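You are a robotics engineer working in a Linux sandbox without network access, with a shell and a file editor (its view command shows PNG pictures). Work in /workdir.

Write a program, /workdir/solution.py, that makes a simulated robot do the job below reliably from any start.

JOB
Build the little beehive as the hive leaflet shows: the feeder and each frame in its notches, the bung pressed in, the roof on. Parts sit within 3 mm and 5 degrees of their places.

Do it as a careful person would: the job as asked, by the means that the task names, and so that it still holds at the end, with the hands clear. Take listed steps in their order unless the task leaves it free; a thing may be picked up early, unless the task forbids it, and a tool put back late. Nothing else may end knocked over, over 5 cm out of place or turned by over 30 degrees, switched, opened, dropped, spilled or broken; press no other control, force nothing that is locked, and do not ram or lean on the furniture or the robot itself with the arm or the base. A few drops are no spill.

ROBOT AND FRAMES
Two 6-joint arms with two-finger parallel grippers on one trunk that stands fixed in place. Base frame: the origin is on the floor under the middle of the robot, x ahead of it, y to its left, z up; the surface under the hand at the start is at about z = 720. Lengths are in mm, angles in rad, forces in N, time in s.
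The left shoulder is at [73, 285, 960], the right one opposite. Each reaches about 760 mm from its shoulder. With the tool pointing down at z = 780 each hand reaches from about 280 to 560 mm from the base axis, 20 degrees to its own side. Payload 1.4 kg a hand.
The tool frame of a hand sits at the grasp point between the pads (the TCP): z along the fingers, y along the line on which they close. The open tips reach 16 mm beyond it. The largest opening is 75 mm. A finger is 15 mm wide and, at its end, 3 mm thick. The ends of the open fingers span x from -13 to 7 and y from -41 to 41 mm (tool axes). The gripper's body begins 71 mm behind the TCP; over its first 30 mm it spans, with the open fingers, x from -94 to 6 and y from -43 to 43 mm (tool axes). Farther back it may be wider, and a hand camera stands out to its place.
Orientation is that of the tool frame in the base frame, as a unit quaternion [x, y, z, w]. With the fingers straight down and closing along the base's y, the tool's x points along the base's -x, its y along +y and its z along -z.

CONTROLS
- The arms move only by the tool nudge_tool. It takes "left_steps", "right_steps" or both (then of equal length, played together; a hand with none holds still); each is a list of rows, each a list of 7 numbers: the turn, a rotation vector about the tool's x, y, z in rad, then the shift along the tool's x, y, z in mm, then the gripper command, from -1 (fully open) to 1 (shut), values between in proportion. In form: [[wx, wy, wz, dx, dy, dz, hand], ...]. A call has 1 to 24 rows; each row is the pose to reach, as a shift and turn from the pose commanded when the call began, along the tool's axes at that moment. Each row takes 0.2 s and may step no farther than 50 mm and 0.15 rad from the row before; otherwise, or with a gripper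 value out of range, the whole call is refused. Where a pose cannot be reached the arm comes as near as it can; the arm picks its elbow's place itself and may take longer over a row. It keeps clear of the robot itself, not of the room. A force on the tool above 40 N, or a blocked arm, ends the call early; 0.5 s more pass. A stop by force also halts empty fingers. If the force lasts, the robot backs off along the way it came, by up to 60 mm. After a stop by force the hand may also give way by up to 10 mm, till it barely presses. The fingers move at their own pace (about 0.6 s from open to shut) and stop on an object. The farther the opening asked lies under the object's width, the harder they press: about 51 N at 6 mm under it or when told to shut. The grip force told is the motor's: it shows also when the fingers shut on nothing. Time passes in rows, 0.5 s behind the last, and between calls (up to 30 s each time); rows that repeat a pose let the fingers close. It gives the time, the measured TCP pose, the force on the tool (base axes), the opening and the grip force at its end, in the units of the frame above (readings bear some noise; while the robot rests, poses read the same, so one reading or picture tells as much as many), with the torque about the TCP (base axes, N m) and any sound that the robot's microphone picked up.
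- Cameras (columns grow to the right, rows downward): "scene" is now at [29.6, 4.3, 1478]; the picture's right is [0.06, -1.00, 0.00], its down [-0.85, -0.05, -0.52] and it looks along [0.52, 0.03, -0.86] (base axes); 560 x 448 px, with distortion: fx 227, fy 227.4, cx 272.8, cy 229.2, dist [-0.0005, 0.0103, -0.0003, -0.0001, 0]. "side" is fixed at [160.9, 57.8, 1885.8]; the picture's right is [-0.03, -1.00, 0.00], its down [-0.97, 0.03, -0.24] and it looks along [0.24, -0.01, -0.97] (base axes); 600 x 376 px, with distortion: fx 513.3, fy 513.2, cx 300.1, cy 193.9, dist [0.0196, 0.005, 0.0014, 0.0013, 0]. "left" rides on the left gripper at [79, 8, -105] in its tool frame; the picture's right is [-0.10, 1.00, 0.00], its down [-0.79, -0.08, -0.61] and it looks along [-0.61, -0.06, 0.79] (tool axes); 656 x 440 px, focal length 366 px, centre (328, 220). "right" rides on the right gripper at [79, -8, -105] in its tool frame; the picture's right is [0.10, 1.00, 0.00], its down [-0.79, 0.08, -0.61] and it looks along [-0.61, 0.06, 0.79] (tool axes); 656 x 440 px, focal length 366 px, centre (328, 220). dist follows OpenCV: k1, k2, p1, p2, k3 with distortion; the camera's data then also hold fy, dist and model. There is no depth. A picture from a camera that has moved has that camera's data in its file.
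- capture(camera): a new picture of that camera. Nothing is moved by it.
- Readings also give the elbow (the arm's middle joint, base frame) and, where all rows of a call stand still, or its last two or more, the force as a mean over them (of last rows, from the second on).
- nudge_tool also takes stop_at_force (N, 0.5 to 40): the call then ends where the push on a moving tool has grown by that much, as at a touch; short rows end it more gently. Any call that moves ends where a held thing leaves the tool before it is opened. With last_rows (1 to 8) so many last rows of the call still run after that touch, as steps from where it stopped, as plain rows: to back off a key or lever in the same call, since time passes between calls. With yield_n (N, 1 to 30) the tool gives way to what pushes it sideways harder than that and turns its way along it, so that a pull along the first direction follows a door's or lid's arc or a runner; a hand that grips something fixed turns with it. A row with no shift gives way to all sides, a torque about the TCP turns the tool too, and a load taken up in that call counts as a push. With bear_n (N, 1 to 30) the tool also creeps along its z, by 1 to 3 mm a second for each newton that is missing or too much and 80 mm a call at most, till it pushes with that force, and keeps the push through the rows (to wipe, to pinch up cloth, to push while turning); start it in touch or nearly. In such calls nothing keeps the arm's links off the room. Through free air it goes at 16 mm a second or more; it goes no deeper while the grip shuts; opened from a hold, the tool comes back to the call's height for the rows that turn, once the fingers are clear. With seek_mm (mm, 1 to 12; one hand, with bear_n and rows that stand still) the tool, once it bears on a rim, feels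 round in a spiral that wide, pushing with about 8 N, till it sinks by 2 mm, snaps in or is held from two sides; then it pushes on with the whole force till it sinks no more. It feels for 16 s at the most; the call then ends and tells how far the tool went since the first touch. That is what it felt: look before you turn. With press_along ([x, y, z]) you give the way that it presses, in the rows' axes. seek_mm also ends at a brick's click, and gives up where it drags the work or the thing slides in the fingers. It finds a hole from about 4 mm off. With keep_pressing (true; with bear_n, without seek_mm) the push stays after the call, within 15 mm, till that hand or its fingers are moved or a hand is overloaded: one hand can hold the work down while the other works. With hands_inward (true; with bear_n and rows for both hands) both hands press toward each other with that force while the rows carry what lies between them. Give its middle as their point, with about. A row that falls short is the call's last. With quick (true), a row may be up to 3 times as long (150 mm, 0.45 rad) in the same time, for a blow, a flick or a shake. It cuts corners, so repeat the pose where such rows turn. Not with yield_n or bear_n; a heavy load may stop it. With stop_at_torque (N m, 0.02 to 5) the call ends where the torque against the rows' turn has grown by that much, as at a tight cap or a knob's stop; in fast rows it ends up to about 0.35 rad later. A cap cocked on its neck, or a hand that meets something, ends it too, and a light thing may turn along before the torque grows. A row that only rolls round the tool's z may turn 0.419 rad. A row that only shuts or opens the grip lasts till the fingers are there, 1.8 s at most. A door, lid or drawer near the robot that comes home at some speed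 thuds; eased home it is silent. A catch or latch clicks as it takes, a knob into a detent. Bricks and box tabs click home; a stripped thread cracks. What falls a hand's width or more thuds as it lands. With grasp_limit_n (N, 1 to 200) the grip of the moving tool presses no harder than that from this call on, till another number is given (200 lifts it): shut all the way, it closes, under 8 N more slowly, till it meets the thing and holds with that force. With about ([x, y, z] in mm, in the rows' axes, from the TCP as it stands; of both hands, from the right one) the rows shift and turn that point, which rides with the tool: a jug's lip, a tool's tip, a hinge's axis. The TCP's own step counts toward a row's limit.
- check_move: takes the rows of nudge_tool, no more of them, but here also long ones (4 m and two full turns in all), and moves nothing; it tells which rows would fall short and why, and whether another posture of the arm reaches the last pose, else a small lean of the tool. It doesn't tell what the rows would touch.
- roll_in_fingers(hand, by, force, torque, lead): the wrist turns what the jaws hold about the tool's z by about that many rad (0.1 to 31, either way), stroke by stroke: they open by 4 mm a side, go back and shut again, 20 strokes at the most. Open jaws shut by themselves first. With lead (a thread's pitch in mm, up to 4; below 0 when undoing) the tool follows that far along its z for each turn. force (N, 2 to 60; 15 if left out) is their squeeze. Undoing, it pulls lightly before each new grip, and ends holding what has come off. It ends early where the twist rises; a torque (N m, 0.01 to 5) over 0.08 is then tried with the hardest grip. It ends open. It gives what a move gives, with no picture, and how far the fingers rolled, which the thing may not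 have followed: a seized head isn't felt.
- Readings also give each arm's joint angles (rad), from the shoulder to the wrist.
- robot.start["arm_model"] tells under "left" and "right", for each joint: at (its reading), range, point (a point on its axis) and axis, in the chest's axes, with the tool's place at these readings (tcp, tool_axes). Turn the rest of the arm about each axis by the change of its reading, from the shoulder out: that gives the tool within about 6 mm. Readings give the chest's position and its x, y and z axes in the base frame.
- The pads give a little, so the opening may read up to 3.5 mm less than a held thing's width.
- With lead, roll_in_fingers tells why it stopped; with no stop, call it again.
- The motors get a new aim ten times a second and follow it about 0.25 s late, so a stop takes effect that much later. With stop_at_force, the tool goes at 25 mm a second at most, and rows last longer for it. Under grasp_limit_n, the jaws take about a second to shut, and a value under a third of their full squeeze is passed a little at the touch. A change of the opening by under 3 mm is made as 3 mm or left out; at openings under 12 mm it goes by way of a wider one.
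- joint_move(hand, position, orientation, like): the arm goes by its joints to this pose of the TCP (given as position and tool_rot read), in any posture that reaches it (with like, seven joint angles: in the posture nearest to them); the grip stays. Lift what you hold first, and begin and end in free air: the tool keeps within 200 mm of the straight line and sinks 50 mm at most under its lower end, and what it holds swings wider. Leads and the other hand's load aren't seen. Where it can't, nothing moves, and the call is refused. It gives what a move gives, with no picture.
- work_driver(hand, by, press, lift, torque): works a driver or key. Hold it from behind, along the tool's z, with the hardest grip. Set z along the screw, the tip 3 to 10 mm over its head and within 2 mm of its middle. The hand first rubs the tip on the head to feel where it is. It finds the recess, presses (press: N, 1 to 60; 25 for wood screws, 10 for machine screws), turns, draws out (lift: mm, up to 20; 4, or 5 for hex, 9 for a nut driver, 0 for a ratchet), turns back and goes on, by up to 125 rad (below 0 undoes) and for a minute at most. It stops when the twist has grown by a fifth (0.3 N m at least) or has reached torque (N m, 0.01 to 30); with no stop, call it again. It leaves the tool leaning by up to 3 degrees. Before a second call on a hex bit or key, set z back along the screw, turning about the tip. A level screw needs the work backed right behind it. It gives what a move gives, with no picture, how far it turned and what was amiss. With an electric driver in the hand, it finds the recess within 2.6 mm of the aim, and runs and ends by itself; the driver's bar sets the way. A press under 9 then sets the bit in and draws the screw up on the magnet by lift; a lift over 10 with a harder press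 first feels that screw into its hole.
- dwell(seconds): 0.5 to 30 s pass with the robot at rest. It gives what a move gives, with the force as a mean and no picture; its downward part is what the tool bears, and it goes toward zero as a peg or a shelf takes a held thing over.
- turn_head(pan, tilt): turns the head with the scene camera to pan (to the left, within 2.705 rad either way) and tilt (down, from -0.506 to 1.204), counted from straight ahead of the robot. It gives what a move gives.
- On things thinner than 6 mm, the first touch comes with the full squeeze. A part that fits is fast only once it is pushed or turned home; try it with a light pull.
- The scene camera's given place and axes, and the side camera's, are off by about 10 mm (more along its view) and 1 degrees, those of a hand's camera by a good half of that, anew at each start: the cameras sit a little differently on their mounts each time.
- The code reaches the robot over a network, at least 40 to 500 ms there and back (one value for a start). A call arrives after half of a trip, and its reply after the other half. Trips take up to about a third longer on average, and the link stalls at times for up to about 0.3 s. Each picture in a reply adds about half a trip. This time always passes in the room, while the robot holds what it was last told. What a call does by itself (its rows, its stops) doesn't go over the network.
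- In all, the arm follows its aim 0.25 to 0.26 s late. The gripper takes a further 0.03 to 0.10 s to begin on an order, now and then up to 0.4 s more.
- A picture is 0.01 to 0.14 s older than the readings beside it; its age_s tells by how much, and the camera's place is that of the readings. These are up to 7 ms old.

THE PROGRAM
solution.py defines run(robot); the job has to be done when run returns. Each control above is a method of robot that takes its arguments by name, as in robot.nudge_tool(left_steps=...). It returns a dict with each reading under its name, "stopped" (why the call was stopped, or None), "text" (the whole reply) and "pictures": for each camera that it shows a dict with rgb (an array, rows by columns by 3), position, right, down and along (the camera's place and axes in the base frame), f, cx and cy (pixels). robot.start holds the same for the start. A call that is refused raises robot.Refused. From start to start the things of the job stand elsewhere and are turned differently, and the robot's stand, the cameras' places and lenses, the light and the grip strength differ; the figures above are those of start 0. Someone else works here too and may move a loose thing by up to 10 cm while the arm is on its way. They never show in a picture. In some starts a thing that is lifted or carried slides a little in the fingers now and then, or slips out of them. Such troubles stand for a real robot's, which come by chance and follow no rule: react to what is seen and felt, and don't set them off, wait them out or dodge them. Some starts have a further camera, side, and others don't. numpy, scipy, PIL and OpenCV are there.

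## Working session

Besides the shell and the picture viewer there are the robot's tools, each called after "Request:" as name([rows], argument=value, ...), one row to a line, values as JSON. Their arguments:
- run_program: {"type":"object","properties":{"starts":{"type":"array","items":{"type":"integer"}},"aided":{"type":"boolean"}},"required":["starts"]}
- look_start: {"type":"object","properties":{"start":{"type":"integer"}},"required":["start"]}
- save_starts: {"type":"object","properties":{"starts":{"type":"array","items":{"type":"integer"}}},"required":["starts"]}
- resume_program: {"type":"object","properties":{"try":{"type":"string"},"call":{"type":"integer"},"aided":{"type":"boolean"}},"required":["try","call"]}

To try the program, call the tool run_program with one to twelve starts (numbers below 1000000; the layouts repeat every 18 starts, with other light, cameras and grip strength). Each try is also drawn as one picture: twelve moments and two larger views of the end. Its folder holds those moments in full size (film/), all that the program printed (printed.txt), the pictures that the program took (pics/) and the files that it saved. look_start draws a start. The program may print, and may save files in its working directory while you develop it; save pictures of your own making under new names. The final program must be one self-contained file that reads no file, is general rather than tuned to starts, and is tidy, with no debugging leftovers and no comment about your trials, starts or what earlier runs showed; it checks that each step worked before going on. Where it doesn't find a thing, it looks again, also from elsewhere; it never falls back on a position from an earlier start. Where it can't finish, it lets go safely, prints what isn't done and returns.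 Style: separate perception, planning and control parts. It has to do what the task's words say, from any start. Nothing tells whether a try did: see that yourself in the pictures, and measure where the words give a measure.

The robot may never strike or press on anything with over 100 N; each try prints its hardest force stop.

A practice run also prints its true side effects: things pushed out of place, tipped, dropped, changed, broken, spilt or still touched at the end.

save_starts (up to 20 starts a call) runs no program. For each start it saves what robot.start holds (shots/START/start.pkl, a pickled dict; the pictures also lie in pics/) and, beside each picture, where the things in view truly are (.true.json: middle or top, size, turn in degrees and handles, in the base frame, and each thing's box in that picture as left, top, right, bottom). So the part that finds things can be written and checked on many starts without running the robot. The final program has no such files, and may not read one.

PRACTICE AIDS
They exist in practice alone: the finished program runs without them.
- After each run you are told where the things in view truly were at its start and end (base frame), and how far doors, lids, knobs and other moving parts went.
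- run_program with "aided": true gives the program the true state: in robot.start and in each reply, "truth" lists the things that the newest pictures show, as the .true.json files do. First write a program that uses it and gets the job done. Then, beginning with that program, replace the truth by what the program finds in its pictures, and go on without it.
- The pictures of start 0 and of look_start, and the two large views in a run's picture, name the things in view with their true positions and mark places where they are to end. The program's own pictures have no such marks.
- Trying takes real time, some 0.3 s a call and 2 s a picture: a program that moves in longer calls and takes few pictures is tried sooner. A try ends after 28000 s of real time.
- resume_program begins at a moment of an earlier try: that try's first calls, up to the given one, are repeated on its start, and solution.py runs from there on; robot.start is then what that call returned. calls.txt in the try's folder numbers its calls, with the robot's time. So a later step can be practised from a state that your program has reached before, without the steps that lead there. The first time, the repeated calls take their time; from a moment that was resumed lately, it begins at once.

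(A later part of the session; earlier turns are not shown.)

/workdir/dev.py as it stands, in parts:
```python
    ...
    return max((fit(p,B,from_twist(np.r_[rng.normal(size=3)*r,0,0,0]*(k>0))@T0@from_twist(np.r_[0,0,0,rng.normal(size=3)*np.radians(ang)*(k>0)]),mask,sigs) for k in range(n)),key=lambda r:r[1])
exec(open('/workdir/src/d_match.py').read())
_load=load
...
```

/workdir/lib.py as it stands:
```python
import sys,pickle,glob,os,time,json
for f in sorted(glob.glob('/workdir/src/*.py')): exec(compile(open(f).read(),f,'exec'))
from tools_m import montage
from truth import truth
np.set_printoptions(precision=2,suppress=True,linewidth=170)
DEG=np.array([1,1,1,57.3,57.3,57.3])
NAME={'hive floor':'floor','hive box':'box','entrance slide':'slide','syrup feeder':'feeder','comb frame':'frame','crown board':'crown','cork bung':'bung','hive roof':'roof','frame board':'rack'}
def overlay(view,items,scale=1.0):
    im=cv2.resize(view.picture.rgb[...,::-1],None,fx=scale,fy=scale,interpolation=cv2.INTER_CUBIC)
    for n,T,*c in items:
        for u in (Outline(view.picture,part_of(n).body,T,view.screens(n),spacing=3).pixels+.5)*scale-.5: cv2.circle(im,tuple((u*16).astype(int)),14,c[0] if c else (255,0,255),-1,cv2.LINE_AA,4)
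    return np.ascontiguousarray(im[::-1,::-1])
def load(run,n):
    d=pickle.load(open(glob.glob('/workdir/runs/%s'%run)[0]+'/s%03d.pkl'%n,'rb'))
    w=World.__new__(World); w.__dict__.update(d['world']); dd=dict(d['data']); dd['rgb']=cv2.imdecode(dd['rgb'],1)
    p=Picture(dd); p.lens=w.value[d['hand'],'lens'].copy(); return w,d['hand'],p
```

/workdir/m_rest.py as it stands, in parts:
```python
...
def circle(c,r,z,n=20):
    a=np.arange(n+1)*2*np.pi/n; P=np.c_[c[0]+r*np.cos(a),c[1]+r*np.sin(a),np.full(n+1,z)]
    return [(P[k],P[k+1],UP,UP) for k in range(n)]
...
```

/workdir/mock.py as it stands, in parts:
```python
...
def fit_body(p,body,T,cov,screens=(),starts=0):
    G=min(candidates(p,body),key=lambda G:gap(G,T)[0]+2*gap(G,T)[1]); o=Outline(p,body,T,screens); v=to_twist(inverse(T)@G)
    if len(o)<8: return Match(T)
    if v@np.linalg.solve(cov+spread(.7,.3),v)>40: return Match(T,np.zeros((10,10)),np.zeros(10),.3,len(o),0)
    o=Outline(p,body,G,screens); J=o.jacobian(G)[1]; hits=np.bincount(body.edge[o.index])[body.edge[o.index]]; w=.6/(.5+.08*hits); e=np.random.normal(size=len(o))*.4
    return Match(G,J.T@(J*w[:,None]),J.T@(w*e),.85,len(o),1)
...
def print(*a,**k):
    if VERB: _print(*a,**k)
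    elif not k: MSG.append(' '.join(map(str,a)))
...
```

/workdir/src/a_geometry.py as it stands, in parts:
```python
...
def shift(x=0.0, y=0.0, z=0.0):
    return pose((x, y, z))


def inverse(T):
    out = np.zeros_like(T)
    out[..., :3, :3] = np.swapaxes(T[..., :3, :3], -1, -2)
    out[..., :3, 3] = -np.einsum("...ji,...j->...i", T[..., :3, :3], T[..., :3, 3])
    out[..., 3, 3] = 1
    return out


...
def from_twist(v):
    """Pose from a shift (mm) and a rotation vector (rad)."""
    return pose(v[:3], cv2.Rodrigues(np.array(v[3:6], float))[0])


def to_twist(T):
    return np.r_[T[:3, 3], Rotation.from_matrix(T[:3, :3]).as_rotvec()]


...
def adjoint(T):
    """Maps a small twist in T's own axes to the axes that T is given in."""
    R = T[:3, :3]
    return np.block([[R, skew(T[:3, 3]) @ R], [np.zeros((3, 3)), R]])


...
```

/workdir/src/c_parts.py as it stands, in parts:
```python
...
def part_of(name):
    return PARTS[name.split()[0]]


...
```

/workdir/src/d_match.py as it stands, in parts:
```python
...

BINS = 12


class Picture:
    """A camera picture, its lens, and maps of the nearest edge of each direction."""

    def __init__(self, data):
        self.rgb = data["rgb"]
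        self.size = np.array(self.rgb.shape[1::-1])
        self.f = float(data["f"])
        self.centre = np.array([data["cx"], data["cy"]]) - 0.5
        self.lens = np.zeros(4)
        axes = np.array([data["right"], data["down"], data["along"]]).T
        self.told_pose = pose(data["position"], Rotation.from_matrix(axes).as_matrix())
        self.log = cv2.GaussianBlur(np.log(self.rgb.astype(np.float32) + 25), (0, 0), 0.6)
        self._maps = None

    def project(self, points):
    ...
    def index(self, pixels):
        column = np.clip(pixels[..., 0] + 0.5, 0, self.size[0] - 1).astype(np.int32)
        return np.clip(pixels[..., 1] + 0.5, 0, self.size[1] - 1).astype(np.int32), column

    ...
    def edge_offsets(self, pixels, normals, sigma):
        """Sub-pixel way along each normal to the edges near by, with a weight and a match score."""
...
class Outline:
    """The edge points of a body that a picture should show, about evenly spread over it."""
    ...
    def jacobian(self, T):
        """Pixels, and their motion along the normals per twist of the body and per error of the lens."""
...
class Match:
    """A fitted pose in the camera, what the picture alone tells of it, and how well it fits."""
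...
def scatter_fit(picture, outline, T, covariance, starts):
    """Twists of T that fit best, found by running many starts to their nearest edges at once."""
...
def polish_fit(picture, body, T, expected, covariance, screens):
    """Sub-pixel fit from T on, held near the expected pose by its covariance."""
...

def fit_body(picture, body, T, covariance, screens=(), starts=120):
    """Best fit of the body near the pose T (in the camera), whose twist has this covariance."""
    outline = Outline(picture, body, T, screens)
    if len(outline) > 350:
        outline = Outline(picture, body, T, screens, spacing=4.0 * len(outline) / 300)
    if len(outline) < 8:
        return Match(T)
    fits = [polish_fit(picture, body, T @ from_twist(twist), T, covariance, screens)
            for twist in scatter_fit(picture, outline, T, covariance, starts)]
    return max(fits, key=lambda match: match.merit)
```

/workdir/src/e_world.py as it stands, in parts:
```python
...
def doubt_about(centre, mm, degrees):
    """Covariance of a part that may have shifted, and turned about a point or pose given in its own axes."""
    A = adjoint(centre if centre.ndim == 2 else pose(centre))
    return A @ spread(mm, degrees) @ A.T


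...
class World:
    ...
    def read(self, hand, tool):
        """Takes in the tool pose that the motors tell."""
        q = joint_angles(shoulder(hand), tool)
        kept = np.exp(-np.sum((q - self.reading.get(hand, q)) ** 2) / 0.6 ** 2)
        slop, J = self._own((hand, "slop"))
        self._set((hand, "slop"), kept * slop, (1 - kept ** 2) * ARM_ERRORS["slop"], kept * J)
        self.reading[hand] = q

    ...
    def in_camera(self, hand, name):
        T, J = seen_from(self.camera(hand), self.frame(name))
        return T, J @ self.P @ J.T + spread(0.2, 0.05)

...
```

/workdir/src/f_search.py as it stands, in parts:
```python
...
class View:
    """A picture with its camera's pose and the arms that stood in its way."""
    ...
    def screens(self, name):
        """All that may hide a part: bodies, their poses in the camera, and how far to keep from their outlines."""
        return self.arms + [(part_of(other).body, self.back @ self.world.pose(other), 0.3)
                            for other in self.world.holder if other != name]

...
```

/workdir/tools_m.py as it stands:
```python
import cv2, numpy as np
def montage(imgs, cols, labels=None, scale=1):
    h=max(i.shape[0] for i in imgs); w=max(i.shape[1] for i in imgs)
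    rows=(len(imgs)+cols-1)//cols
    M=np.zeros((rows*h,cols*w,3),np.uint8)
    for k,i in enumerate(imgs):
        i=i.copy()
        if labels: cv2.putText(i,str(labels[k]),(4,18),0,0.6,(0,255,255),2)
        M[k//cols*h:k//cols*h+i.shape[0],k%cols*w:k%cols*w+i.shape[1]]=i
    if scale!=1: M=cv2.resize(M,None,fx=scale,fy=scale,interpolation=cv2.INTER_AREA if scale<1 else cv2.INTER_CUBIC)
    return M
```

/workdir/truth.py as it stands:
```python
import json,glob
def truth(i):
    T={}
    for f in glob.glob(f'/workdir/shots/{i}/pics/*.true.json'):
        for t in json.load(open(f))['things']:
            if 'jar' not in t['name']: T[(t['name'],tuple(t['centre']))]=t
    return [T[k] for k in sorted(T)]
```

View /workdir/v/a.png

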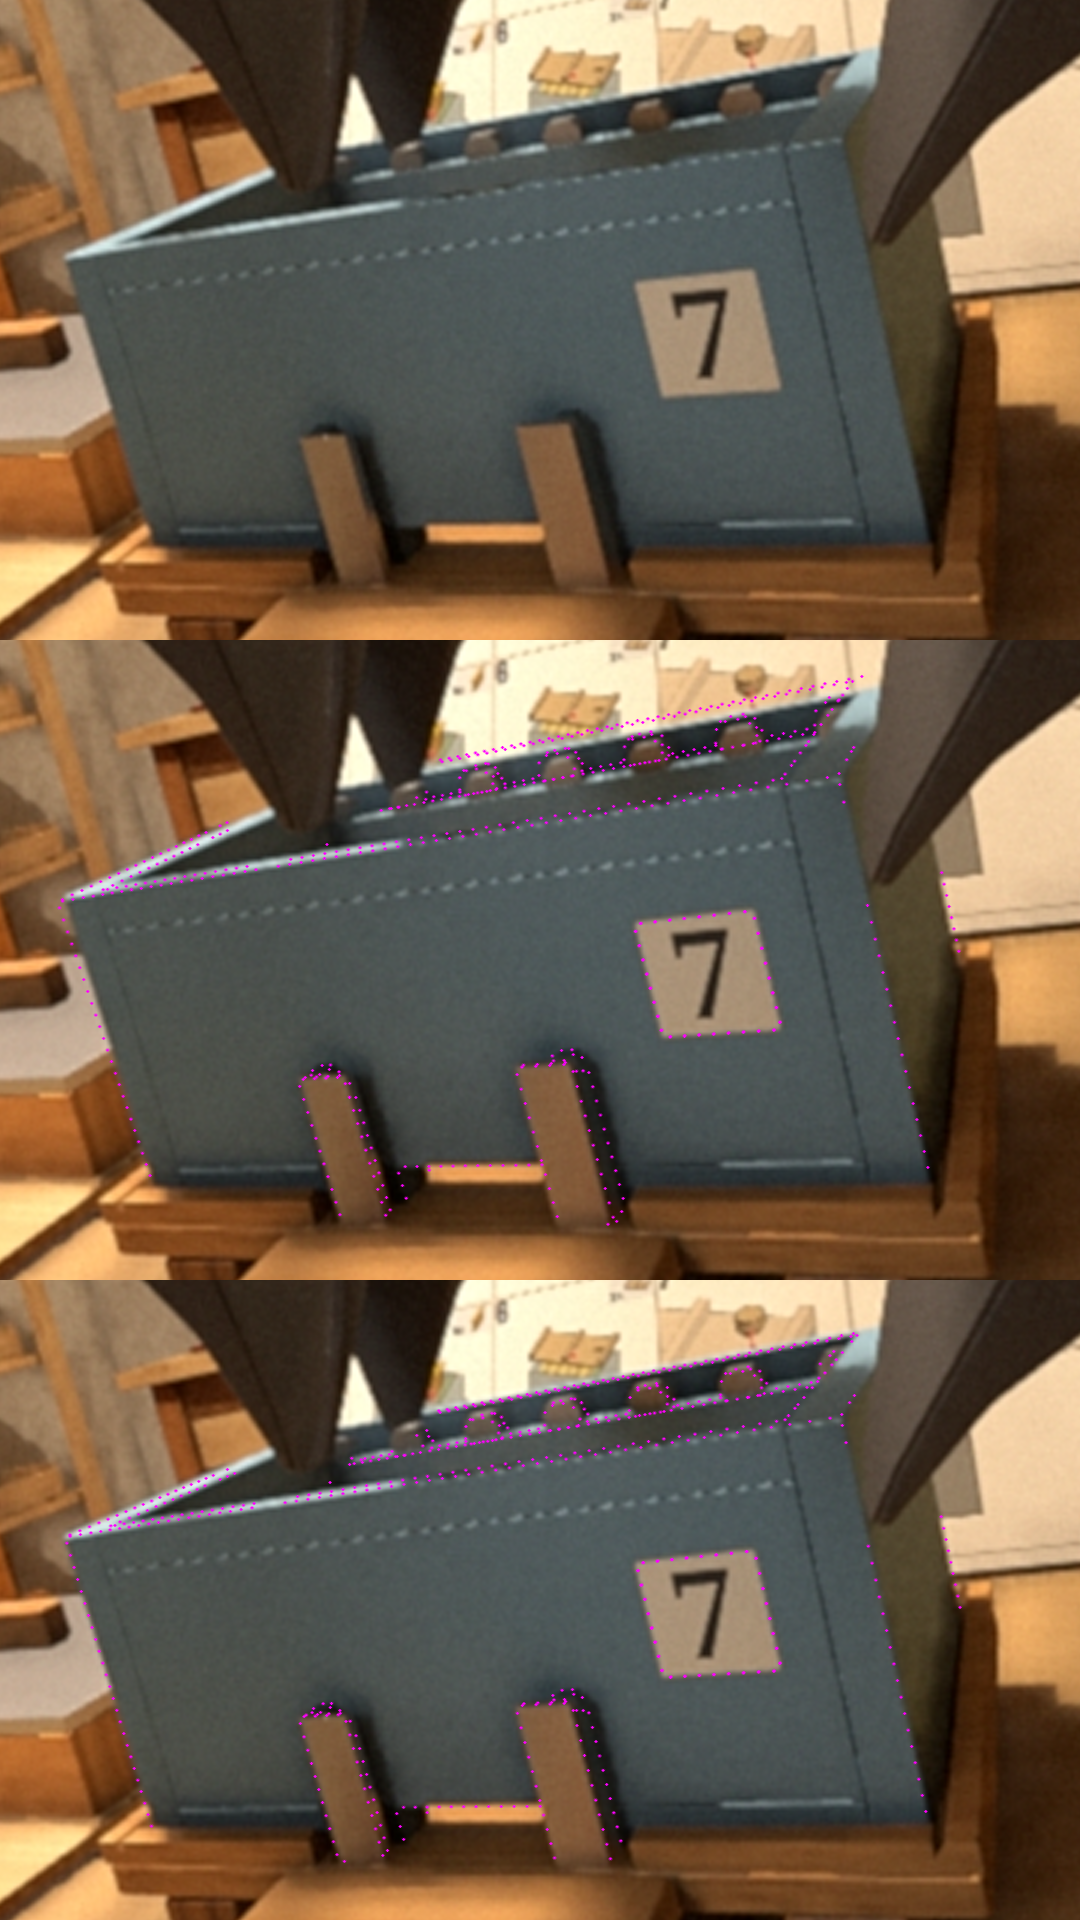

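```bash
cd /workdir; export OMP_NUM_THREADS=1 OPENBLAS_NUM_THREADS=1; cat > t1.py <<'E'
from lib import *
run=sys.argv[1]
for n in map(int,sys.argv[2:]):
    w,h,p=load(run,n); v=View(w,h,p)
    for name in ('floor','box','rack'):
        T,C=w.in_camera(h,name); b=PARTS[name].body; t=time.time()
        m1=fit_body(p,b,T,C,v.screens(name))
        if m1.count<60: continue
        out=[]
        for mm,deg in ((4,1.5),(10,3)):
          A=adjoint(inverse(T)); D=doubt_about(b.middle,mm,deg)
          m2=fit_body(p,b,T,C+D,v.screens(name),starts=300); e=to_twist(inverse(m1.T)@m2.T)
          out+=['| %.2f n%d'%(m2.score,m2.count),(e*DEG).round(1)]
        print(n,h,name,'%.2f n%d'%(m1.score,m1.count),*out,'%.1fs'%(time.time()-t))
E
python t1.py 017_start0 1 2 8 10 12 20 33 34
```

```text
1 right floor 0.71 n644 | 0.72 n623 [ 0.4 -8.5 -0.6 -0.1 -0.   0.2] | 0.66 n632 [ 5.   3.3 -6.4  0.8 -0.8  1.1] 0.9s
1 right box 0.86 n106 | 0.87 n106 [-0.2 -0.1  0.1  0.   0.   0.1] | 0.87 n106 [-0.1 -0.1  0.1  0.   0.   0. ] 0.2s
1 right rack 0.50 n199 | 0.56 n205 [ 3.3  1.7  1.5  0.6 -2.9  1.1] | 0.56 n198 [  7.8  -0.9 -10.9  -0.7  -2.4   2.5] 0.4s
2 right floor 0.61 n549 | 0.72 n545 [ 15.3   1.1 -10.4  -0.6   1.7  -0.9] | 0.72 n546 [ 16.9   1.3 -11.9  -0.9   1.4  -1.2] 0.8s
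2 right rack 0.56 n776 | 0.56 n773 [ 0.1 -0.  -0.2 -0.   0.  -0. ] | 0.57 n767 [ 0.3 -0.1 -0.2 -0.1 -0.1 -0. ] 0.6s
8 right floor 0.48 n517 | 0.65 n489 [ 12.1  10.  -10.3  -0.6   1.4  -0.7] | 0.66 n487 [ 12.   10.3 -11.1  -0.5   1.8  -0.7] 0.9s
8 right box 0.44 n486 | 0.66 n440 [18.1 15.5 -9.2 -0.1  2.4 -0.8] | 0.73 n435 [ 18.4  16.1 -11.7  -0.2   4.1  -0.9] 0.5s
8 right rack 0.54 n176 | 0.55 n174 [-3.1  0.7  0.2  0.4  0.4 -0.4] | 0.55 n175 [ 4.9  0.6 -2.6  0.2 -0.5 -0.2] 0.4s
10 right floor 0.65 n494 | 0.67 n511 [ 0.9  0.4 -2.1  0.1  0.8 -0.2] | 0.67 n509 [ 1.6  0.3 -1.1  0.1  0.1 -0.3] 0.8s
10 right box 0.52 n467 | 0.69 n457 [ 4.   1.4 -5.4  0.2  3.  -0.9] | 0.70 n454 [ 4.3  1.5 -5.9  0.1  3.2 -0.9] 0.5s
10 right rack 0.60 n193 | 0.61 n194 [-0.7  0.   0.2 -0.   0.1 -0. ] | 0.60 n194 [-0.4  0.1  0.   0.   0.1 -0. ] 0.4s
12 right floor 0.66 n501 | 0.68 n500 [-0.3  0.1 -1.4  0.1  0.8 -0.1] | 0.68 n499 [-0.3  0.2 -1.4  0.1  0.9 -0.1] 0.8s
12 right box 0.58 n427 | 0.67 n441 [ 0.2  0.9 -5.2  0.3  3.5 -0.4] | 0.68 n444 [ 0.   0.8 -5.4  0.2  3.6 -0.4] 0.4s
12 right rack 0.67 n213 | 0.68 n211 [ 2.2 -0.7 -0.3 -0.4 -0.2  0.2] | 0.67 n213 [-0.2  0.1 -0.1  0.1  0.  -0. ] 0.4s
20 right floor 0.67 n502 | 0.68 n501 [-0.5 -0.4  0.1 -0.1  0.1 -0.1] | 0.68 n502 [-0.5  0.1 -1.1  0.   0.7  0. ] 0.8s
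20 right box 0.57 n441 | 0.68 n439 [-0.4  0.7 -2.8  0.3  2.2 -0.1] | 0.68 n439 [-0.3  0.8 -2.9  0.4  2.2 -0.1] 0.4s
20 right rack 0.68 n215 | 0.68 n215 [ 0.1  0.1 -0.1  0.1 -0.  -0. ] | 0.68 n215 [ 0.2  0.1 -0.2  0.1 -0.  -0. ] 0.4s
33 right floor 0.69 n497 | 0.69 n498 [-0.6  0.1 -1.1  0.   0.8  0. ] | 0.69 n498 [-0.7  0.  -1.1  0.   0.8  0. ] 0.8s
33 right box 0.56 n578 | 0.70 n584 [-0.5  0.7 -2.6  0.3  2.  -0. ] | 0.71 n584 [-0.5  0.7 -2.6  0.3  2.  -0. ] 0.4s
33 right rack 0.67 n198 | 0.67 n198 [-0.1  0.   0.   0.   0.   0. ] | 0.67 n200 [ 0.   0.  -0.1  0.   0.  -0. ] 0.4s
```

```bash
cd /workdir; export OMP_NUM_THREADS=1 OPENBLAS_NUM_THREADS=1; cat > t2.py <<'E'
from lib import *
def stats(p):
    g=np.log(p.rgb.astype(np.float32).mean(2)+25)
    def grad(s):
        b=cv2.GaussianBlur(g,(0,0),s) if s else g
        return np.hypot(cv2.Sobel(b,-1,1,0,ksize=1),cv2.Sobel(b,-1,0,1,ksize=1))/2
    a,b=grad(0),grad(1.5); a=cv2.dilate(a,np.ones((1,1)))
    top=(b>np.percentile(b,98))&(b>=cv2.dilate(b,np.ones((3,3)))*0.9)
    r=np.median(a[top]/b[top]); s=1.5/np.sqrt(max(r*r-1,1e-3))
    lap=np.abs(cv2.Laplacian(g,-1)); noise=np.median(lap[b<np.percentile(b,40)])/0.6745/np.sqrt(20)
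    return s,noise*100
for run in sorted(glob.glob('runs/01[3-7]_start*')):
    run=os.path.basename(run); out={}
    for f in sorted(glob.glob('runs/%s/s0*.pkl'%run))[:14]:
        try: w,h,p=load(run,int(f[-7:-4]))
        except Exception as e: continue
        out.setdefault(h,[]).append(stats(p))
    print(run,*[(h,np.round(np.mean(v,0),2),np.round(np.std(v,0),2)) for h,v in sorted(out.items())])
E
python t2.py
```

```text
013_start0 ('left', array([0.76, 0.43]), array([0.02, 0.08])) ('right', array([1.  , 0.75]), array([0.03, 0.13]))
013_start11 ('left', array([0.61, 0.68]), array([0.02, 0.05])) ('right', array([0.65, 1.55]), array([0.03, 0.14]))
013_start13 ('left', array([1.06, 0.53]), array([0.03, 0.04])) ('right', array([1.01, 1.01]), array([0.01, 0.1 ]))
013_start3 ('left', array([0.92, 0.46]), array([0.03, 0.03])) ('right', array([0.64, 1.41]), array([0.02, 0.2 ]))
013_start7 ('left', array([0.86, 0.5 ]), array([0.02, 0.1 ])) ('right', array([0.79, 0.93]), array([0.01, 0.1 ]))
013_start9 ('left', array([0.86, 0.76]), array([0.03, 0.08])) ('right', array([0.99, 0.54]), array([0.01, 0.04]))
014_start1
014_start2
015_start0
016_start3
016_start5
017_start0 ('left', array([0.78, 0.43]), array([0.02, 0.07])) ('right', array([0.97, 0.86]), array([0.01, 0.14]))
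017_start11 ('left', array([0.65, 0.78]), array([0.02, 0.07])) ('right', array([0.66, 1.71]), array([0.01, 0.16]))
017_start16 ('left', array([1.08, 0.72]), array([0.02, 0.05])) ('right', array([1.07, 0.84]), array([0.02, 0.08]))
017_start3 ('left', array([0.91, 0.46]), array([0.03, 0.03])) ('right', array([0.64, 1.39]), array([0.02, 0.2 ]))
017_start7 ('left', array([0.86, 0.49]), array([0.02, 0.08])) ('right', array([0.79, 0.94]), array([0.01, 0.09]))
017_start9 ('left', array([0.87, 0.78]), array([0.03, 0.08])) ('right', array([0.98, 0.52]), array([0.01, 0.05]))
```

```bash
cd /workdir; export OMP_NUM_THREADS=1 OPENBLAS_NUM_THREADS=1; cat > t3.py <<'E'
from lib import *
exec(open('t2.py').read().split('for run')[0])
def refilter(p,target):
    q=Picture.__new__(Picture); q.__dict__.update(p.__dict__); q._maps=None
    if target:
        s=stats(p)[0]; im=p.rgb.astype(np.float32); k=s*s-target**2
        im=im+k/1.1**2*(im-cv2.GaussianBlur(im,(0,0),1.1)) if k>0 else cv2.GaussianBlur(im,(0,0),np.sqrt(-k)+.1)
        q.log=np.log(np.maximum(im,0)+25)
    return q
run=sys.argv[1]
for n in map(int,sys.argv[2:]):
    w,h,p=load(run,n); v=View(w,h,p); Q=[refilter(p,t) for t in (0,.9,.7,.4)]
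    for name in ('floor','box','rack'):
        T,C=w.in_camera(h,name); b=PARTS[name].body; out=[]
        for q in Q:
            m=fit_body(q,b,T,C+doubt_about(b.middle,6,2.5),v.screens(name),starts=400)
            if m.count<100: break
            e=to_twist(inverse(T)@m.T)
            wrong=fit_body(q,b,shift(45,25)@T,doubt_about(b.middle,6,2.5),v.screens(name),starts=200)
            out+=['| %.2f/%.2f'%(m.score,wrong.score),(e*DEG)[3:].round(1)]
        if out: print(n,h,'%-5s'%name,m.count,*out,[round(q.faint,3) for q in Q])
E
python t3.py 017_start0 1 2 8 10 33 &  python t3.py 017_start16 1 2 3 4 5 > v/o2.txt; wait; cat v/o2.txt
```

```text
1 right floor 648 | 0.68/0.42 [-2.1  3.2  0.2] | 0.83/0.46 [-3.1  2.7 -0.3] | 0.84/0.48 [-3.2  2.6 -0.4] | 0.83/0.48 [-3.2  2.7 -0.4] [0.021, 0.025, 0.028, 0.031]
1 right box   106 | 0.87/0.43 [-2.6  2.6 -0.7] | 0.88/0.50 [-2.6  2.6 -0.7] | 0.87/0.52 [-2.6  2.6 -0.7] | 0.87/0.54 [-2.7  2.6 -0.7] [0.021, 0.025, 0.028, 0.031]
1 right rack  212 | 0.55/0.38 [-3.8 -0.7  0.3] | 0.63/0.44 [-4.4  0.6  0. ] | 0.64/0.40 [-4.2  0.4  0.1] | 0.64/0.50 [-4.3  1.4 -0.8] [0.021, 0.025, 0.028, 0.031]
2 right floor 544 | 0.72/0.52 [-0.8  1.3 -0.8] | 0.79/0.56 [-0.   1.2 -0.1] | 0.79/0.56 [-0.   1.4 -0. ] | 0.79/0.56 [0.1 1.5 0.1] [0.032, 0.041, 0.045, 0.05]
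2 right rack  760 | 0.54/0.42 [-0.3 -2.9 -0.3] | 0.60/0.44 [-1.   0.5 -0.5] | 0.61/0.44 [-1.   0.5 -0.6] | 0.62/0.43 [-1.   0.4 -0.6] [0.032, 0.041, 0.045, 0.05]
8 right floor 490 | 0.66/0.40 [ 0.1  1.4 -1.3] | 0.68/0.48 [ 0.   1.1 -1.3] | 0.69/0.49 [-0.   1.  -1.3] | 0.70/0.45 [ 0.   1.1 -1.3] [0.034, 0.043, 0.048, 0.053]
8 right box   434 | 0.73/0.37 [ 0.2  3.7 -1.4] | 0.74/0.40 [ 0.4  3.8 -1.6] | 0.73/0.41 [ 0.4  3.9 -1.8] | 0.76/0.40 [ 0.3  3.8 -1.3] [0.034, 0.043, 0.048, 0.053]
8 right rack  174 | 0.54/0.32 [ 0.   2.1 -1.1] | 0.59/0.37 [-0.   2.5 -1.5] | 0.59/0.39 [ 0.1  2.5 -1.3] | 0.59/0.40 [-0.2  2.2 -1.1] [0.034, 0.043, 0.048, 0.053]
10 right floor 512 | 0.67/0.40 [ 0.4  0.7 -1. ] | 0.71/0.44 [ 0.4  0.7 -1.1] | 0.73/0.45 [ 0.4  0.6 -1.2] | 0.73/0.45 [ 0.3  0.5 -1.2] [0.034, 0.042, 0.047, 0.051]
10 right box   457 | 0.70/0.31 [ 0.5  3.3 -1.4] | 0.71/0.36 [ 0.7  3.2 -1.5] | 0.72/0.35 [ 0.6  3.3 -1.4] | 0.73/0.36 [ 0.7  3.3 -1.4] [0.034, 0.042, 0.047, 0.051]
10 right rack  193 | 0.59/0.33 [ 0.5  1.2 -1.2] | 0.64/0.36 [-0.2  1.2 -0.7] | 0.64/0.37 [-0.1  1.2 -0.8] | 0.66/0.39 [ 0.3  1.4 -1. ] [0.034, 0.042, 0.047, 0.051]
33 right floor 499 | 0.69/0.40 [ 0.   0.8 -0. ] | 0.72/0.42 [ 0.   0.7 -0. ] | 0.74/0.43 [0.  0.7 0. ] | 0.75/0.44 [0.  0.7 0. ] [0.031, 0.04, 0.044, 0.048]
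33 right box   584 | 0.70/0.29 [ 0.5  2.5 -0.3] | 0.72/0.34 [ 0.5  2.5 -0.2] | 0.73/0.35 [ 0.4  2.5 -0.2] | 0.73/0.36 [ 0.4  2.5 -0.2] [0.031, 0.04, 0.044, 0.048]
33 right rack  200 | 0.67/0.34 [0.3 0.6 0.4] | 0.69/0.36 [0.1 0.7 0.5] | 0.69/0.41 [0.1 0.8 0.5] | 0.70/0.43 [0.1 0.7 0.5] [0.031, 0.04, 0.044, 0.048]
1 right floor 772 | 0.76/0.33 [-2.4  4.   3.2] | 0.79/0.38 [-2.4  4.   3.1] | 0.79/0.38 [-2.4  4.   3.1] | 0.79/0.40 [-2.4  4.   3.1] [0.022, 0.03, 0.033, 0.036]
1 right box   468 | 0.75/0.32 [-2.5  4.1  3.8] | 0.59/0.36 [-2.2  6.   6.8] | 0.60/0.38 [-2.2  6.   6.8] | 0.61/0.39 [-2.2  5.9  6.7] [0.022, 0.03, 0.033, 0.036]
1 right rack  192 | 0.68/0.40 [-2.6 -1.6  3.4] | 0.75/0.45 [-2.4 -1.7  3.7] | 0.76/0.46 [-2.4 -1.7  3.7] | 0.76/0.47 [-2.4 -1.7  3.7] [0.022, 0.03, 0.033, 0.036]
2 right floor 558 | 0.72/0.42 [-0.3  2.7 -0.4] | 0.78/0.44 [-0.2  2.8 -0.5] | 0.80/0.45 [-0.2  2.8 -0.5] | 0.80/0.46 [-0.2  2.7 -0.5] [0.028, 0.038, 0.042, 0.046]
2 right rack  764 | 0.59/0.35 [-0.5  2.7  0.2] | 0.63/0.41 [-0.5  2.7  0.3] | 0.64/0.41 [-0.5  2.8  0.3] | 0.65/0.41 [-0.5  2.7  0.3] [0.028, 0.038, 0.042, 0.046]
3 left floor 767 | 0.69/0.44 [ 1.1  3.7 -1.5] | 0.68/0.45 [ 1.4  3.8 -1.4] | 0.69/0.47 [ 1.2  4.  -1.4] | 0.71/0.48 [ 1.3  4.  -1.4] [0.023, 0.032, 0.035, 0.039]
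3 left rack  469 | 0.50/0.40 [-0.5 -1.9 -1.1] | 0.52/0.45 [-1.5  0.3  2.2] | 0.54/0.47 [-0.9  0.9  2.1] | 0.56/0.46 [-0.8  0.8  2. ] [0.023, 0.032, 0.035, 0.039]
4 left floor 212 | 0.68/0.34 [-6.   0.2 -0.3] | 0.75/0.39 [-0.6 -0.6  0.5] | 0.77/0.40 [-0.  -0.5  0.4] | 0.76/0.41 [-0.2 -0.3  0.1] [0.02, 0.028, 0.031, 0.034]
4 left box   935 | 0.80/0.39 [ 0.2 -0.1  1.5] | 0.80/0.43 [ 0.2 -0.1  1.5] | 0.80/0.44 [ 0.2 -0.1  1.5] | 0.80/0.42 [ 0.2 -0.1  1.5] [0.02, 0.028, 0.031, 0.034]
5 left box   156 | 0.83/0.68 [-0.2  1.   0.5] | 0.81/0.40 [-0.2  1.1  0.5] | 0.82/0.39 [-0.2  1.1  0.5] | 0.84/0.40 [-0.3  1.4  0.6] [0.02, 0.029, 0.032, 0.035]
```

```bash
cd /workdir; export OMP_NUM_THREADS=1 OPENBLAS_NUM_THREADS=1; python - <<'E'
import re
p='src/d_match.py'; s=open(p).read()
s=s.replace('''BINS = 12

''','''BINS = 12
BLUR = 0.85  # width (pixels) that the edges of every picture are brought to


def evenly_sharp(rgb):
    """The picture, sharpened or softened to the usual blur. Its own blur shows in how much its edges mind more."""
    image = rgb.astype(np.float32)
    grey = np.log(image.mean(2) + 25)
    fine, coarse = (np.hypot(*np.gradient(g)) for g in (grey, cv2.GaussianBlur(grey, (0, 0), 1.5)))
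    edges = (coarse > np.percentile(coarse, 98)) & (coarse > 0.9 * cv2.dilate(coarse, np.ones((3, 3))))
    ratio = np.median(fine[edges] / coarse[edges]) if edges.any() else 2.0
    excess = min(1.5 ** 2 / max(ratio ** 2 - 1, 0.1) - BLUR ** 2, 1.0)
    if excess < 0:
        return cv2.GaussianBlur(image, (0, 0), np.sqrt(-excess) + 0.05)
    return np.maximum(image + excess / 1.1 ** 2 * (image - cv2.GaussianBlur(image, (0, 0), 1.1)), 0)

''')
s=s.replace("self.log = cv2.GaussianBlur(np.log(self.rgb.astype(np.float32) + 25), (0, 0), 0.6)","self.log = np.log(evenly_sharp(self.rgb) + 25)")
old=s[s.index('def fit_body'):]
new='''def fit_body(picture, body, T, covariance, screens=(), starts=120, hops=2):
    """Best fit of the body near the pose T (in the camera), whose twist has this covariance.

    Close parallel edges make for false fits next to the true one, so the search hops on from the best so far."""
    best, centre, scatter = Match(T), T, covariance
    for _ in range(1 + hops):
        outline = Outline(picture, body, centre, screens)
        if len(outline) > 350:
            outline = Outline(picture, body, centre, screens, spacing=4.0 * len(outline) / 300)
        if len(outline) < 8:
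            break
        J = outline.jacobian(centre)[1][:, :6]
        if best.count:
            scatter = np.linalg.inv(np.linalg.inv(covariance) / 2 + J.T @ J / len(J) / HOP ** 2)
        twists = [twist for twist in scatter_fit(picture, outline, centre, scatter, starts)
                  if not best.count or np.sqrt(np.mean((J @ twist) ** 2)) > 0.7]
        fits = [polish_fit(picture, body, centre @ from_twist(twist), T, covariance, screens) for twist in twists]
        before, best = best, max([best] + fits, key=lambda match: match.merit)
        if best.merit < before.merit + 0.5 or best.score > 0.87:
            break
        centre, starts = best.T, 120
    return best
'''
s=s.replace(old,new).replace("BLUR = 0.85 ","HOP = 2.0  # pixels\nBLUR = 0.85 ")
open(p,'w').write(s)
E
cat > t4.py <<'E'
from lib import *
import lib
rng=np.random.default_rng(1); res={}
V=[('h0',dict(hops=0),2),('h0 600',dict(hops=0,starts=600),2),('h2 1.2',dict(hops=2),1.2),('h2 2',dict(hops=2),2),('h2 3.5',dict(hops=2),3.5)]
for run in sys.argv[1:]:
  for n in (1,2,3,4,8):
    try: w,h,p=load(run,n)
    except Exception: continue
    v=View(w,h,p); p.maps
    for name in ('floor','box','rack'):
        if name not in w.holder: continue
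        T,C=w.in_camera(h,name); b=PARTS[name].body; S=v.screens(name); D=doubt_about(b.middle,6,2)
        ref=fit_body(p,b,T,C+D,S,starts=600)
        if ref.count<200 or ref.score<.55: continue
        R=[]
        for k in range(3):
            T0=ref.T@from_twist(np.linalg.cholesky(D)@rng.normal(size=6)); row=[]
            for key,kw,hop in V:
                lib.HOP=hop; t=time.time(); m=fit_body(p,b,T0,D,S,**{'starts':250,**kw}); row.append((m.score,time.time()-t))
            R.append(row)
        R=np.array(R); top=max(ref.score,R[...,0].max())
        res.setdefault(name,[]).append(np.c_[(R[...,0]>top-.015).mean(0),R[...,1].mean(0)])
for name,r in res.items(): print(name,len(r),np.mean(r,0).T.round(2).tolist())
E
python t4.py 017_start0 017_start16 017_start9 013_start13 & python t4.py 017_start11 017_start3 017_start7 013_start9 > v/o2.txt; wait; cat v/o2.txt
```

```text
Traceback (most recent call last):
  File "/workdir/t4.py", line 9, in <module>
    v=View(w,h,p); p.maps
  File "/workdir/src/f_search.py", line 26, in __init__
    self.camera, J = world.camera(hand)
                     ~~~~~~~~~~~~^^^^^^
  File "/workdir/src/e_world.py", line 112, in camera
    return chain(self.tool(hand), self._own((hand, "mount")))
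                 ~~~~~~~~~^^^^^^
  File "/workdir/src/e_world.py", line 102, in tool
    links = self.links(hand)
  File "/workdir/src/e_world.py", line 98, in links
    return link_poses(self.value[hand, "base"], self.posture(hand))
                                                ~~~~~~~~~~~~^^^^^^
  File "/workdir/src/e_world.py", line 133, in posture
    return self.reading[hand] + self.bias(hand, self.reading[hand])
                                ~~~~~~~~~^^^^^^^^^^^^^^^^^^^^^^^^^^
  File "/workdir/src/e_world.py", line 95, in bias
    + self.value[hand, "flex"] * self._torques(hand, q))
                                 ~~~~~~~~~~~~~^^^^^^^^^
  File "/workdir/src/e_world.py", line 90, in _torques
    return gravity_torques(link_poses(shoulder(hand), q), *self.load[hand])
                                                           ^^^^^^^^^
AttributeError: 'World' object has no attribute 'load'
Traceback (most recent call last):
  File "/workdir/t4.py", line 9, in <module>
    v=View(w,h,p); p.maps
  File "/workdir/src/f_search.py", line 26, in __init__
    self.camera, J = world.camera(hand)
                     ~~~~~~~~~~~~^^^^^^
  File "/workdir/src/e_world.py", line 112, in camera
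    return chain(self.tool(hand), self._own((hand, "mount")))
                 ~~~~~~~~~^^^^^^
  File "/workdir/src/e_world.py", line 102, in tool
    links = self.links(hand)
  File "/workdir/src/e_world.py", line 98, in links
    return link_poses(self.value[hand, "base"], self.posture(hand))
                                                ~~~~~~~~~~~~^^^^^^
  File "/workdir/src/e_world.py", line 133, in posture
    return self.reading[hand] + self.bias(hand, self.reading[hand])
                                ~~~~~~~~~^^^^^^^^^^^^^^^^^^^^^^^^^^
  File "/workdir/src/e_world.py", line 95, in bias
    + self.value[hand, "flex"] * self._torques(hand, q))
                                 ~~~~~~~~~~~~~^^^^^^^^^
  File "/workdir/src/e_world.py", line 90, in _torques
    return gravity_torques(link_poses(shoulder(hand), q), *self.load[hand])
                                                           ^^^^^^^^^
AttributeError: 'World' object has no attribute 'load'
```

```bash
cd /workdir; export OMP_NUM_THREADS=1 OPENBLAS_NUM_THREADS=1; python t4.py 017_start0 017_start16 017_start9 & python t4.py 017_start11 017_start3 017_start7 > v/o2.txt; wait; cat v/o2.txt
```

```text
floor 12 [[0.83, 0.92, 0.86, 0.86, 0.89], [0.16, 0.26, 0.2, 0.23, 0.25]]
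rack 8 [[0.58, 0.62, 0.67, 0.67, 0.58], [0.16, 0.25, 0.22, 0.26, 0.3]]
box 7 [[0.86, 0.9, 1.0, 1.0, 1.0], [0.18, 0.28, 0.23, 0.23, 0.27]]
floor 13 [[0.87, 0.85, 0.97, 0.95, 0.95], [0.16, 0.26, 0.21, 0.25, 0.26]]
box 9 [[0.89, 0.96, 0.93, 0.93, 0.96], [0.16, 0.26, 0.19, 0.2, 0.22]]
rack 10 [[0.83, 0.83, 0.93, 0.9, 0.93], [0.15, 0.24, 0.2, 0.23, 0.26]]
```

```bash
cd /workdir; export OMP_NUM_THREADS=1 OPENBLAS_NUM_THREADS=1; sed -i 's/^HOP = 2.0  # pixels/HOP = 1.5  # pixels by which a search for a better fit spreads/' src/d_match.py; cat > scoreview.py <<'E'
# scoreview.py name scale run:shot ... : edge points coloured by their score after a wide fit
from lib import *
name,scale=sys.argv[1],float(sys.argv[2]); I=[]
for a in sys.argv[3:]:
    run,n=a.split(':'); w,h,p=load(run,int(n)); v=View(w,h,p); b=part_of(name).body; S=v.screens(name)
    T,C=w.in_camera(h,name); m=fit_body(p,b,T,C+doubt_about(b.middle,5,2),S,starts=600); print(a,m.score,m.count,to_twist(inverse(T)@m.T)*DEG)
    o=Outline(p,b,m.T,S,spacing=2.5); sc=p.edge_offsets(o.pixels,o.normals,.8)[2]
    im=cv2.resize(np.clip(p.rgb[...,::-1]*min(2.0,130/p.rgb.mean()),0,255).astype(np.uint8),None,fx=scale,fy=scale,interpolation=cv2.INTER_CUBIC)
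    U=(o.pixels+.5)*scale-.5
    for u,s in zip(U,sc): cv2.circle(im,tuple((u*16).astype(int)),20,(0,255,0) if s>.5 else (255,0,255),-1,cv2.LINE_AA,4)
    lo=np.maximum(U.min(0)-25,0).astype(int); hi=(U.max(0)+25).astype(int); I.append(im[lo[1]:hi[1],lo[0]:hi[0]][::-1,::-1])
W=max(i.shape[1] for i in I)
cv2.imwrite('v/a.png',np.vstack([np.pad(i,((0,4),(0,W-i.shape[1]),(0,0))) for i in I]))
E
python scoreview.py rack 4 017_start3:2 017_start11:2
```

```text
017_start3:2 0.7514445587862264 709 [ 1.24 -1.89 -0.79 -0.6   0.16  0.48]
017_start11:2 0.7026102564979692 785 [-1.51 -4.18  0.08 -0.69  0.28  0.01]
```

View /workdir/v/a.png

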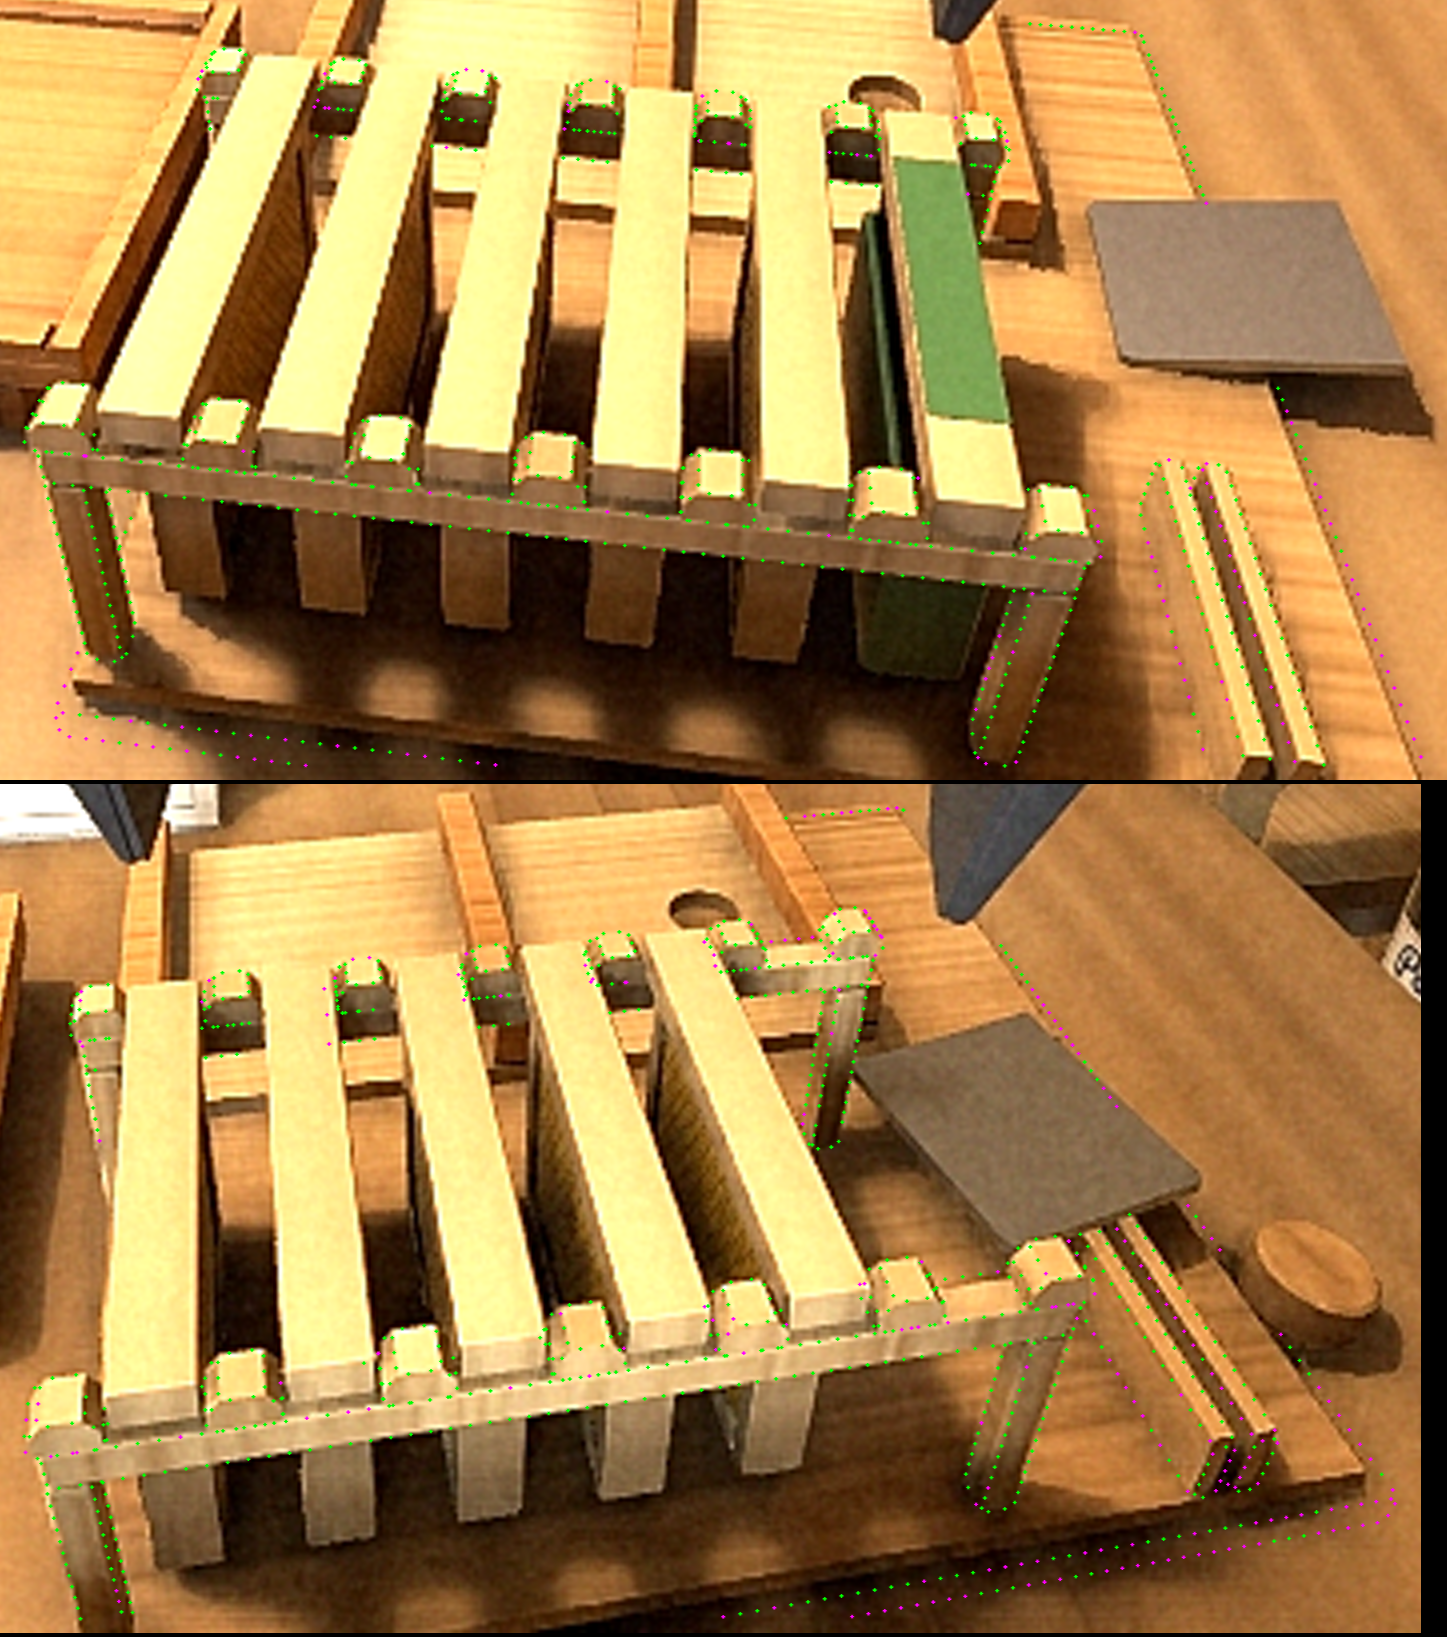

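```bash
cd /workdir; cat fitdim.py shots_of.py; python - <<'E'
import json,glob
d=json.load(open(sorted(glob.glob('/workdir/shots/0/pics/*side*.true.json'))[0]))
for t in (d if isinstance(d,list) else d.get('things',d)): print(t)
E
```

```text
from lib import *
def fitdim(make,p0,steps,shots,name,rounds=3):
    S=[]
    for run,n in shots:
        w,h,p=load(run,n); T,C=w.in_camera(h,name); sc=View(w,h,p).screens(name); p.maps
        m=fit_body(p,make(p0),T,C+doubt_about(make(p0).middle,1.5,1),sc); S.append([p,m.T,doubt_about(make(p0).middle,1.5,1),sc])
    def ev(q,upd=False):
        b=make(q); ms=[polish_fit(p,b,T,T,C,sc) for p,T,C,sc in S]
        if upd:
            for s,m in zip(S,ms): s[1]=m.T
            print(np.array([m.score for m in ms]))
        return np.mean([m.score for m in ms])
    q=dict(p0); best=ev(q,True)
    for r in range(rounds):
        for k,st in steps.items():
            for d in (1,-1):
                moved_=False
                while True:
                    t={**q,k:q[k]+d*st/(1+r)}; e=ev(t)
                    if e>best+2e-4: q,best,moved_=t,e,True
                    else: break
                if moved_: break
        best=ev(q,True); print(round(best,3),{k:round(v,2) for k,v in q.items()},flush=True)
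    return q,S
import re
def shots_of(run,name,nmin=60):
    out=[]; n=0
    for l in open(f'/workdir/runs/{run}/log.txt'):
        if l.startswith('shot'): n=int(l.split()[1])
        m=re.match(r'\s+see (.+?) (True|False) \S+ n(\d+)',l)
        if m and m[1]==name and int(m[3])>=nmin: out.append((run,n))
    return out
{'name': 'hive box', 'centre': [395.0, 395.0, 782.0], 'size': [244.0, 142.0, 105.0], 'yaw': -93.0, 'tilt': 0, 'foot_top_z': [730.0, 835.0], 'box': [77, 173, 207, 247]}
{'name': 'entrance slide', 'centre': [560.0, -445.0, 731.0], 'size': [66.0, 24.0, 76.0], 'yaw': -170.0, 'tilt': 62, 'foot_top_z': [702.0, 760.0], 'box': [491, 124, 513, 150]}
{'name': 'comb frame', 'centre': [431.0, -137.0, 776.0], 'size': [18.0, 119.0, 81.0], 'yaw': -92.0, 'tilt': 0, 'foot_top_z': [736.0, 817.0], 'box': [378, 158, 392, 213]}
{'name': 'comb frame', 'centre': [430.0, -171.0, 776.0], 'size': [18.0, 119.0, 81.0], 'yaw': -92.0, 'tilt': 0, 'foot_top_z': [736.0, 817.0], 'box': [392, 158, 408, 213]}
{'name': 'comb frame', 'centre': [429.0, -205.0, 776.0], 'size': [18.0, 119.0, 81.0], 'yaw': -92.0, 'tilt': 0, 'foot_top_z': [736.0, 817.0], 'box': [406, 158, 424, 213]}
{'name': 'comb frame', 'centre': [428.0, -239.0, 776.0], 'size': [18.0, 119.0, 81.0], 'yaw': -92.0, 'tilt': 0, 'foot_top_z': [736.0, 817.0], 'box': [422, 159, 440, 213]}
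{'name': 'comb frame', 'centre': [427.0, -273.0, 776.0], 'size': [18.0, 119.0, 81.0], 'yaw': -92.0, 'tilt': 0, 'foot_top_z': [736.0, 817.0], 'box': [438, 159, 456, 213]}
{'name': 'syrup feeder', 'centre': [429.0, -413.0, 770.0], 'size': [24.0, 119.0, 81.0], 'yaw': -54.0, 'tilt': 0, 'foot_top_z': [730.0, 811.0], 'box': [490, 160, 503, 169]}
{'name': 'crown board', 'centre': [590.0, -242.0, 743.0], 'size': [244.0, 133.0, 26.0], 'yaw': -92.0, 'tilt': 0, 'foot_top_z': [730.0, 756.0], 'box': [369, 99, 477, 156]}
{'name': 'hive roof', 'centre': [581.0, 384.0, 763.0], 'size': [264.0, 153.0, 66.0], 'yaw': -93.0, 'tilt': 0, 'foot_top_z': [730.0, 796.0], 'box': [95, 102, 217, 172]}
{'name': 'cork bung', 'centre': [319.0, -428.0, 731.0], 'size': [32.0, 32.0, 23.0], 'yaw': 175.0, 'tilt': 0, 'foot_top_z': [720.0, 743.0], 'box': [504, 235, 521, 245]}
{'name': 'hive floor', 'centre': [495.0, 50.0, 739.0], 'size': [266.0, 194.0, 38.0], 'yaw': -90.0, 'tilt': 0, 'foot_top_z': [720.0, 758.0], 'box': [242, 126, 359, 204]}
{'name': 'frame board', 'centre': [509.0, -270.0, 767.0], 'size': [310.0, 300.0, 95.0], 'yaw': -92.0, 'tilt': 0, 'foot_top_z': [720.0, 815.0], 'box': [368, 102, 500, 224]}
{'name': 'bottled plums jar', 'centre': [313.0, -670.0, 1003.0], 'size': [98.0, 98.0, 166.0], 'yaw': -176.0, 'tilt': 0, 'foot_top_z': [920.0, 1086.0]}
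{'name': 'bottled plums jar', 'centre': [436.0, -670.0, 1003.0], 'size': [98.0, 98.0, 166.0], 'yaw': 168.0, 'tilt': 0, 'foot_top_z': [920.0, 1086.0]}
```

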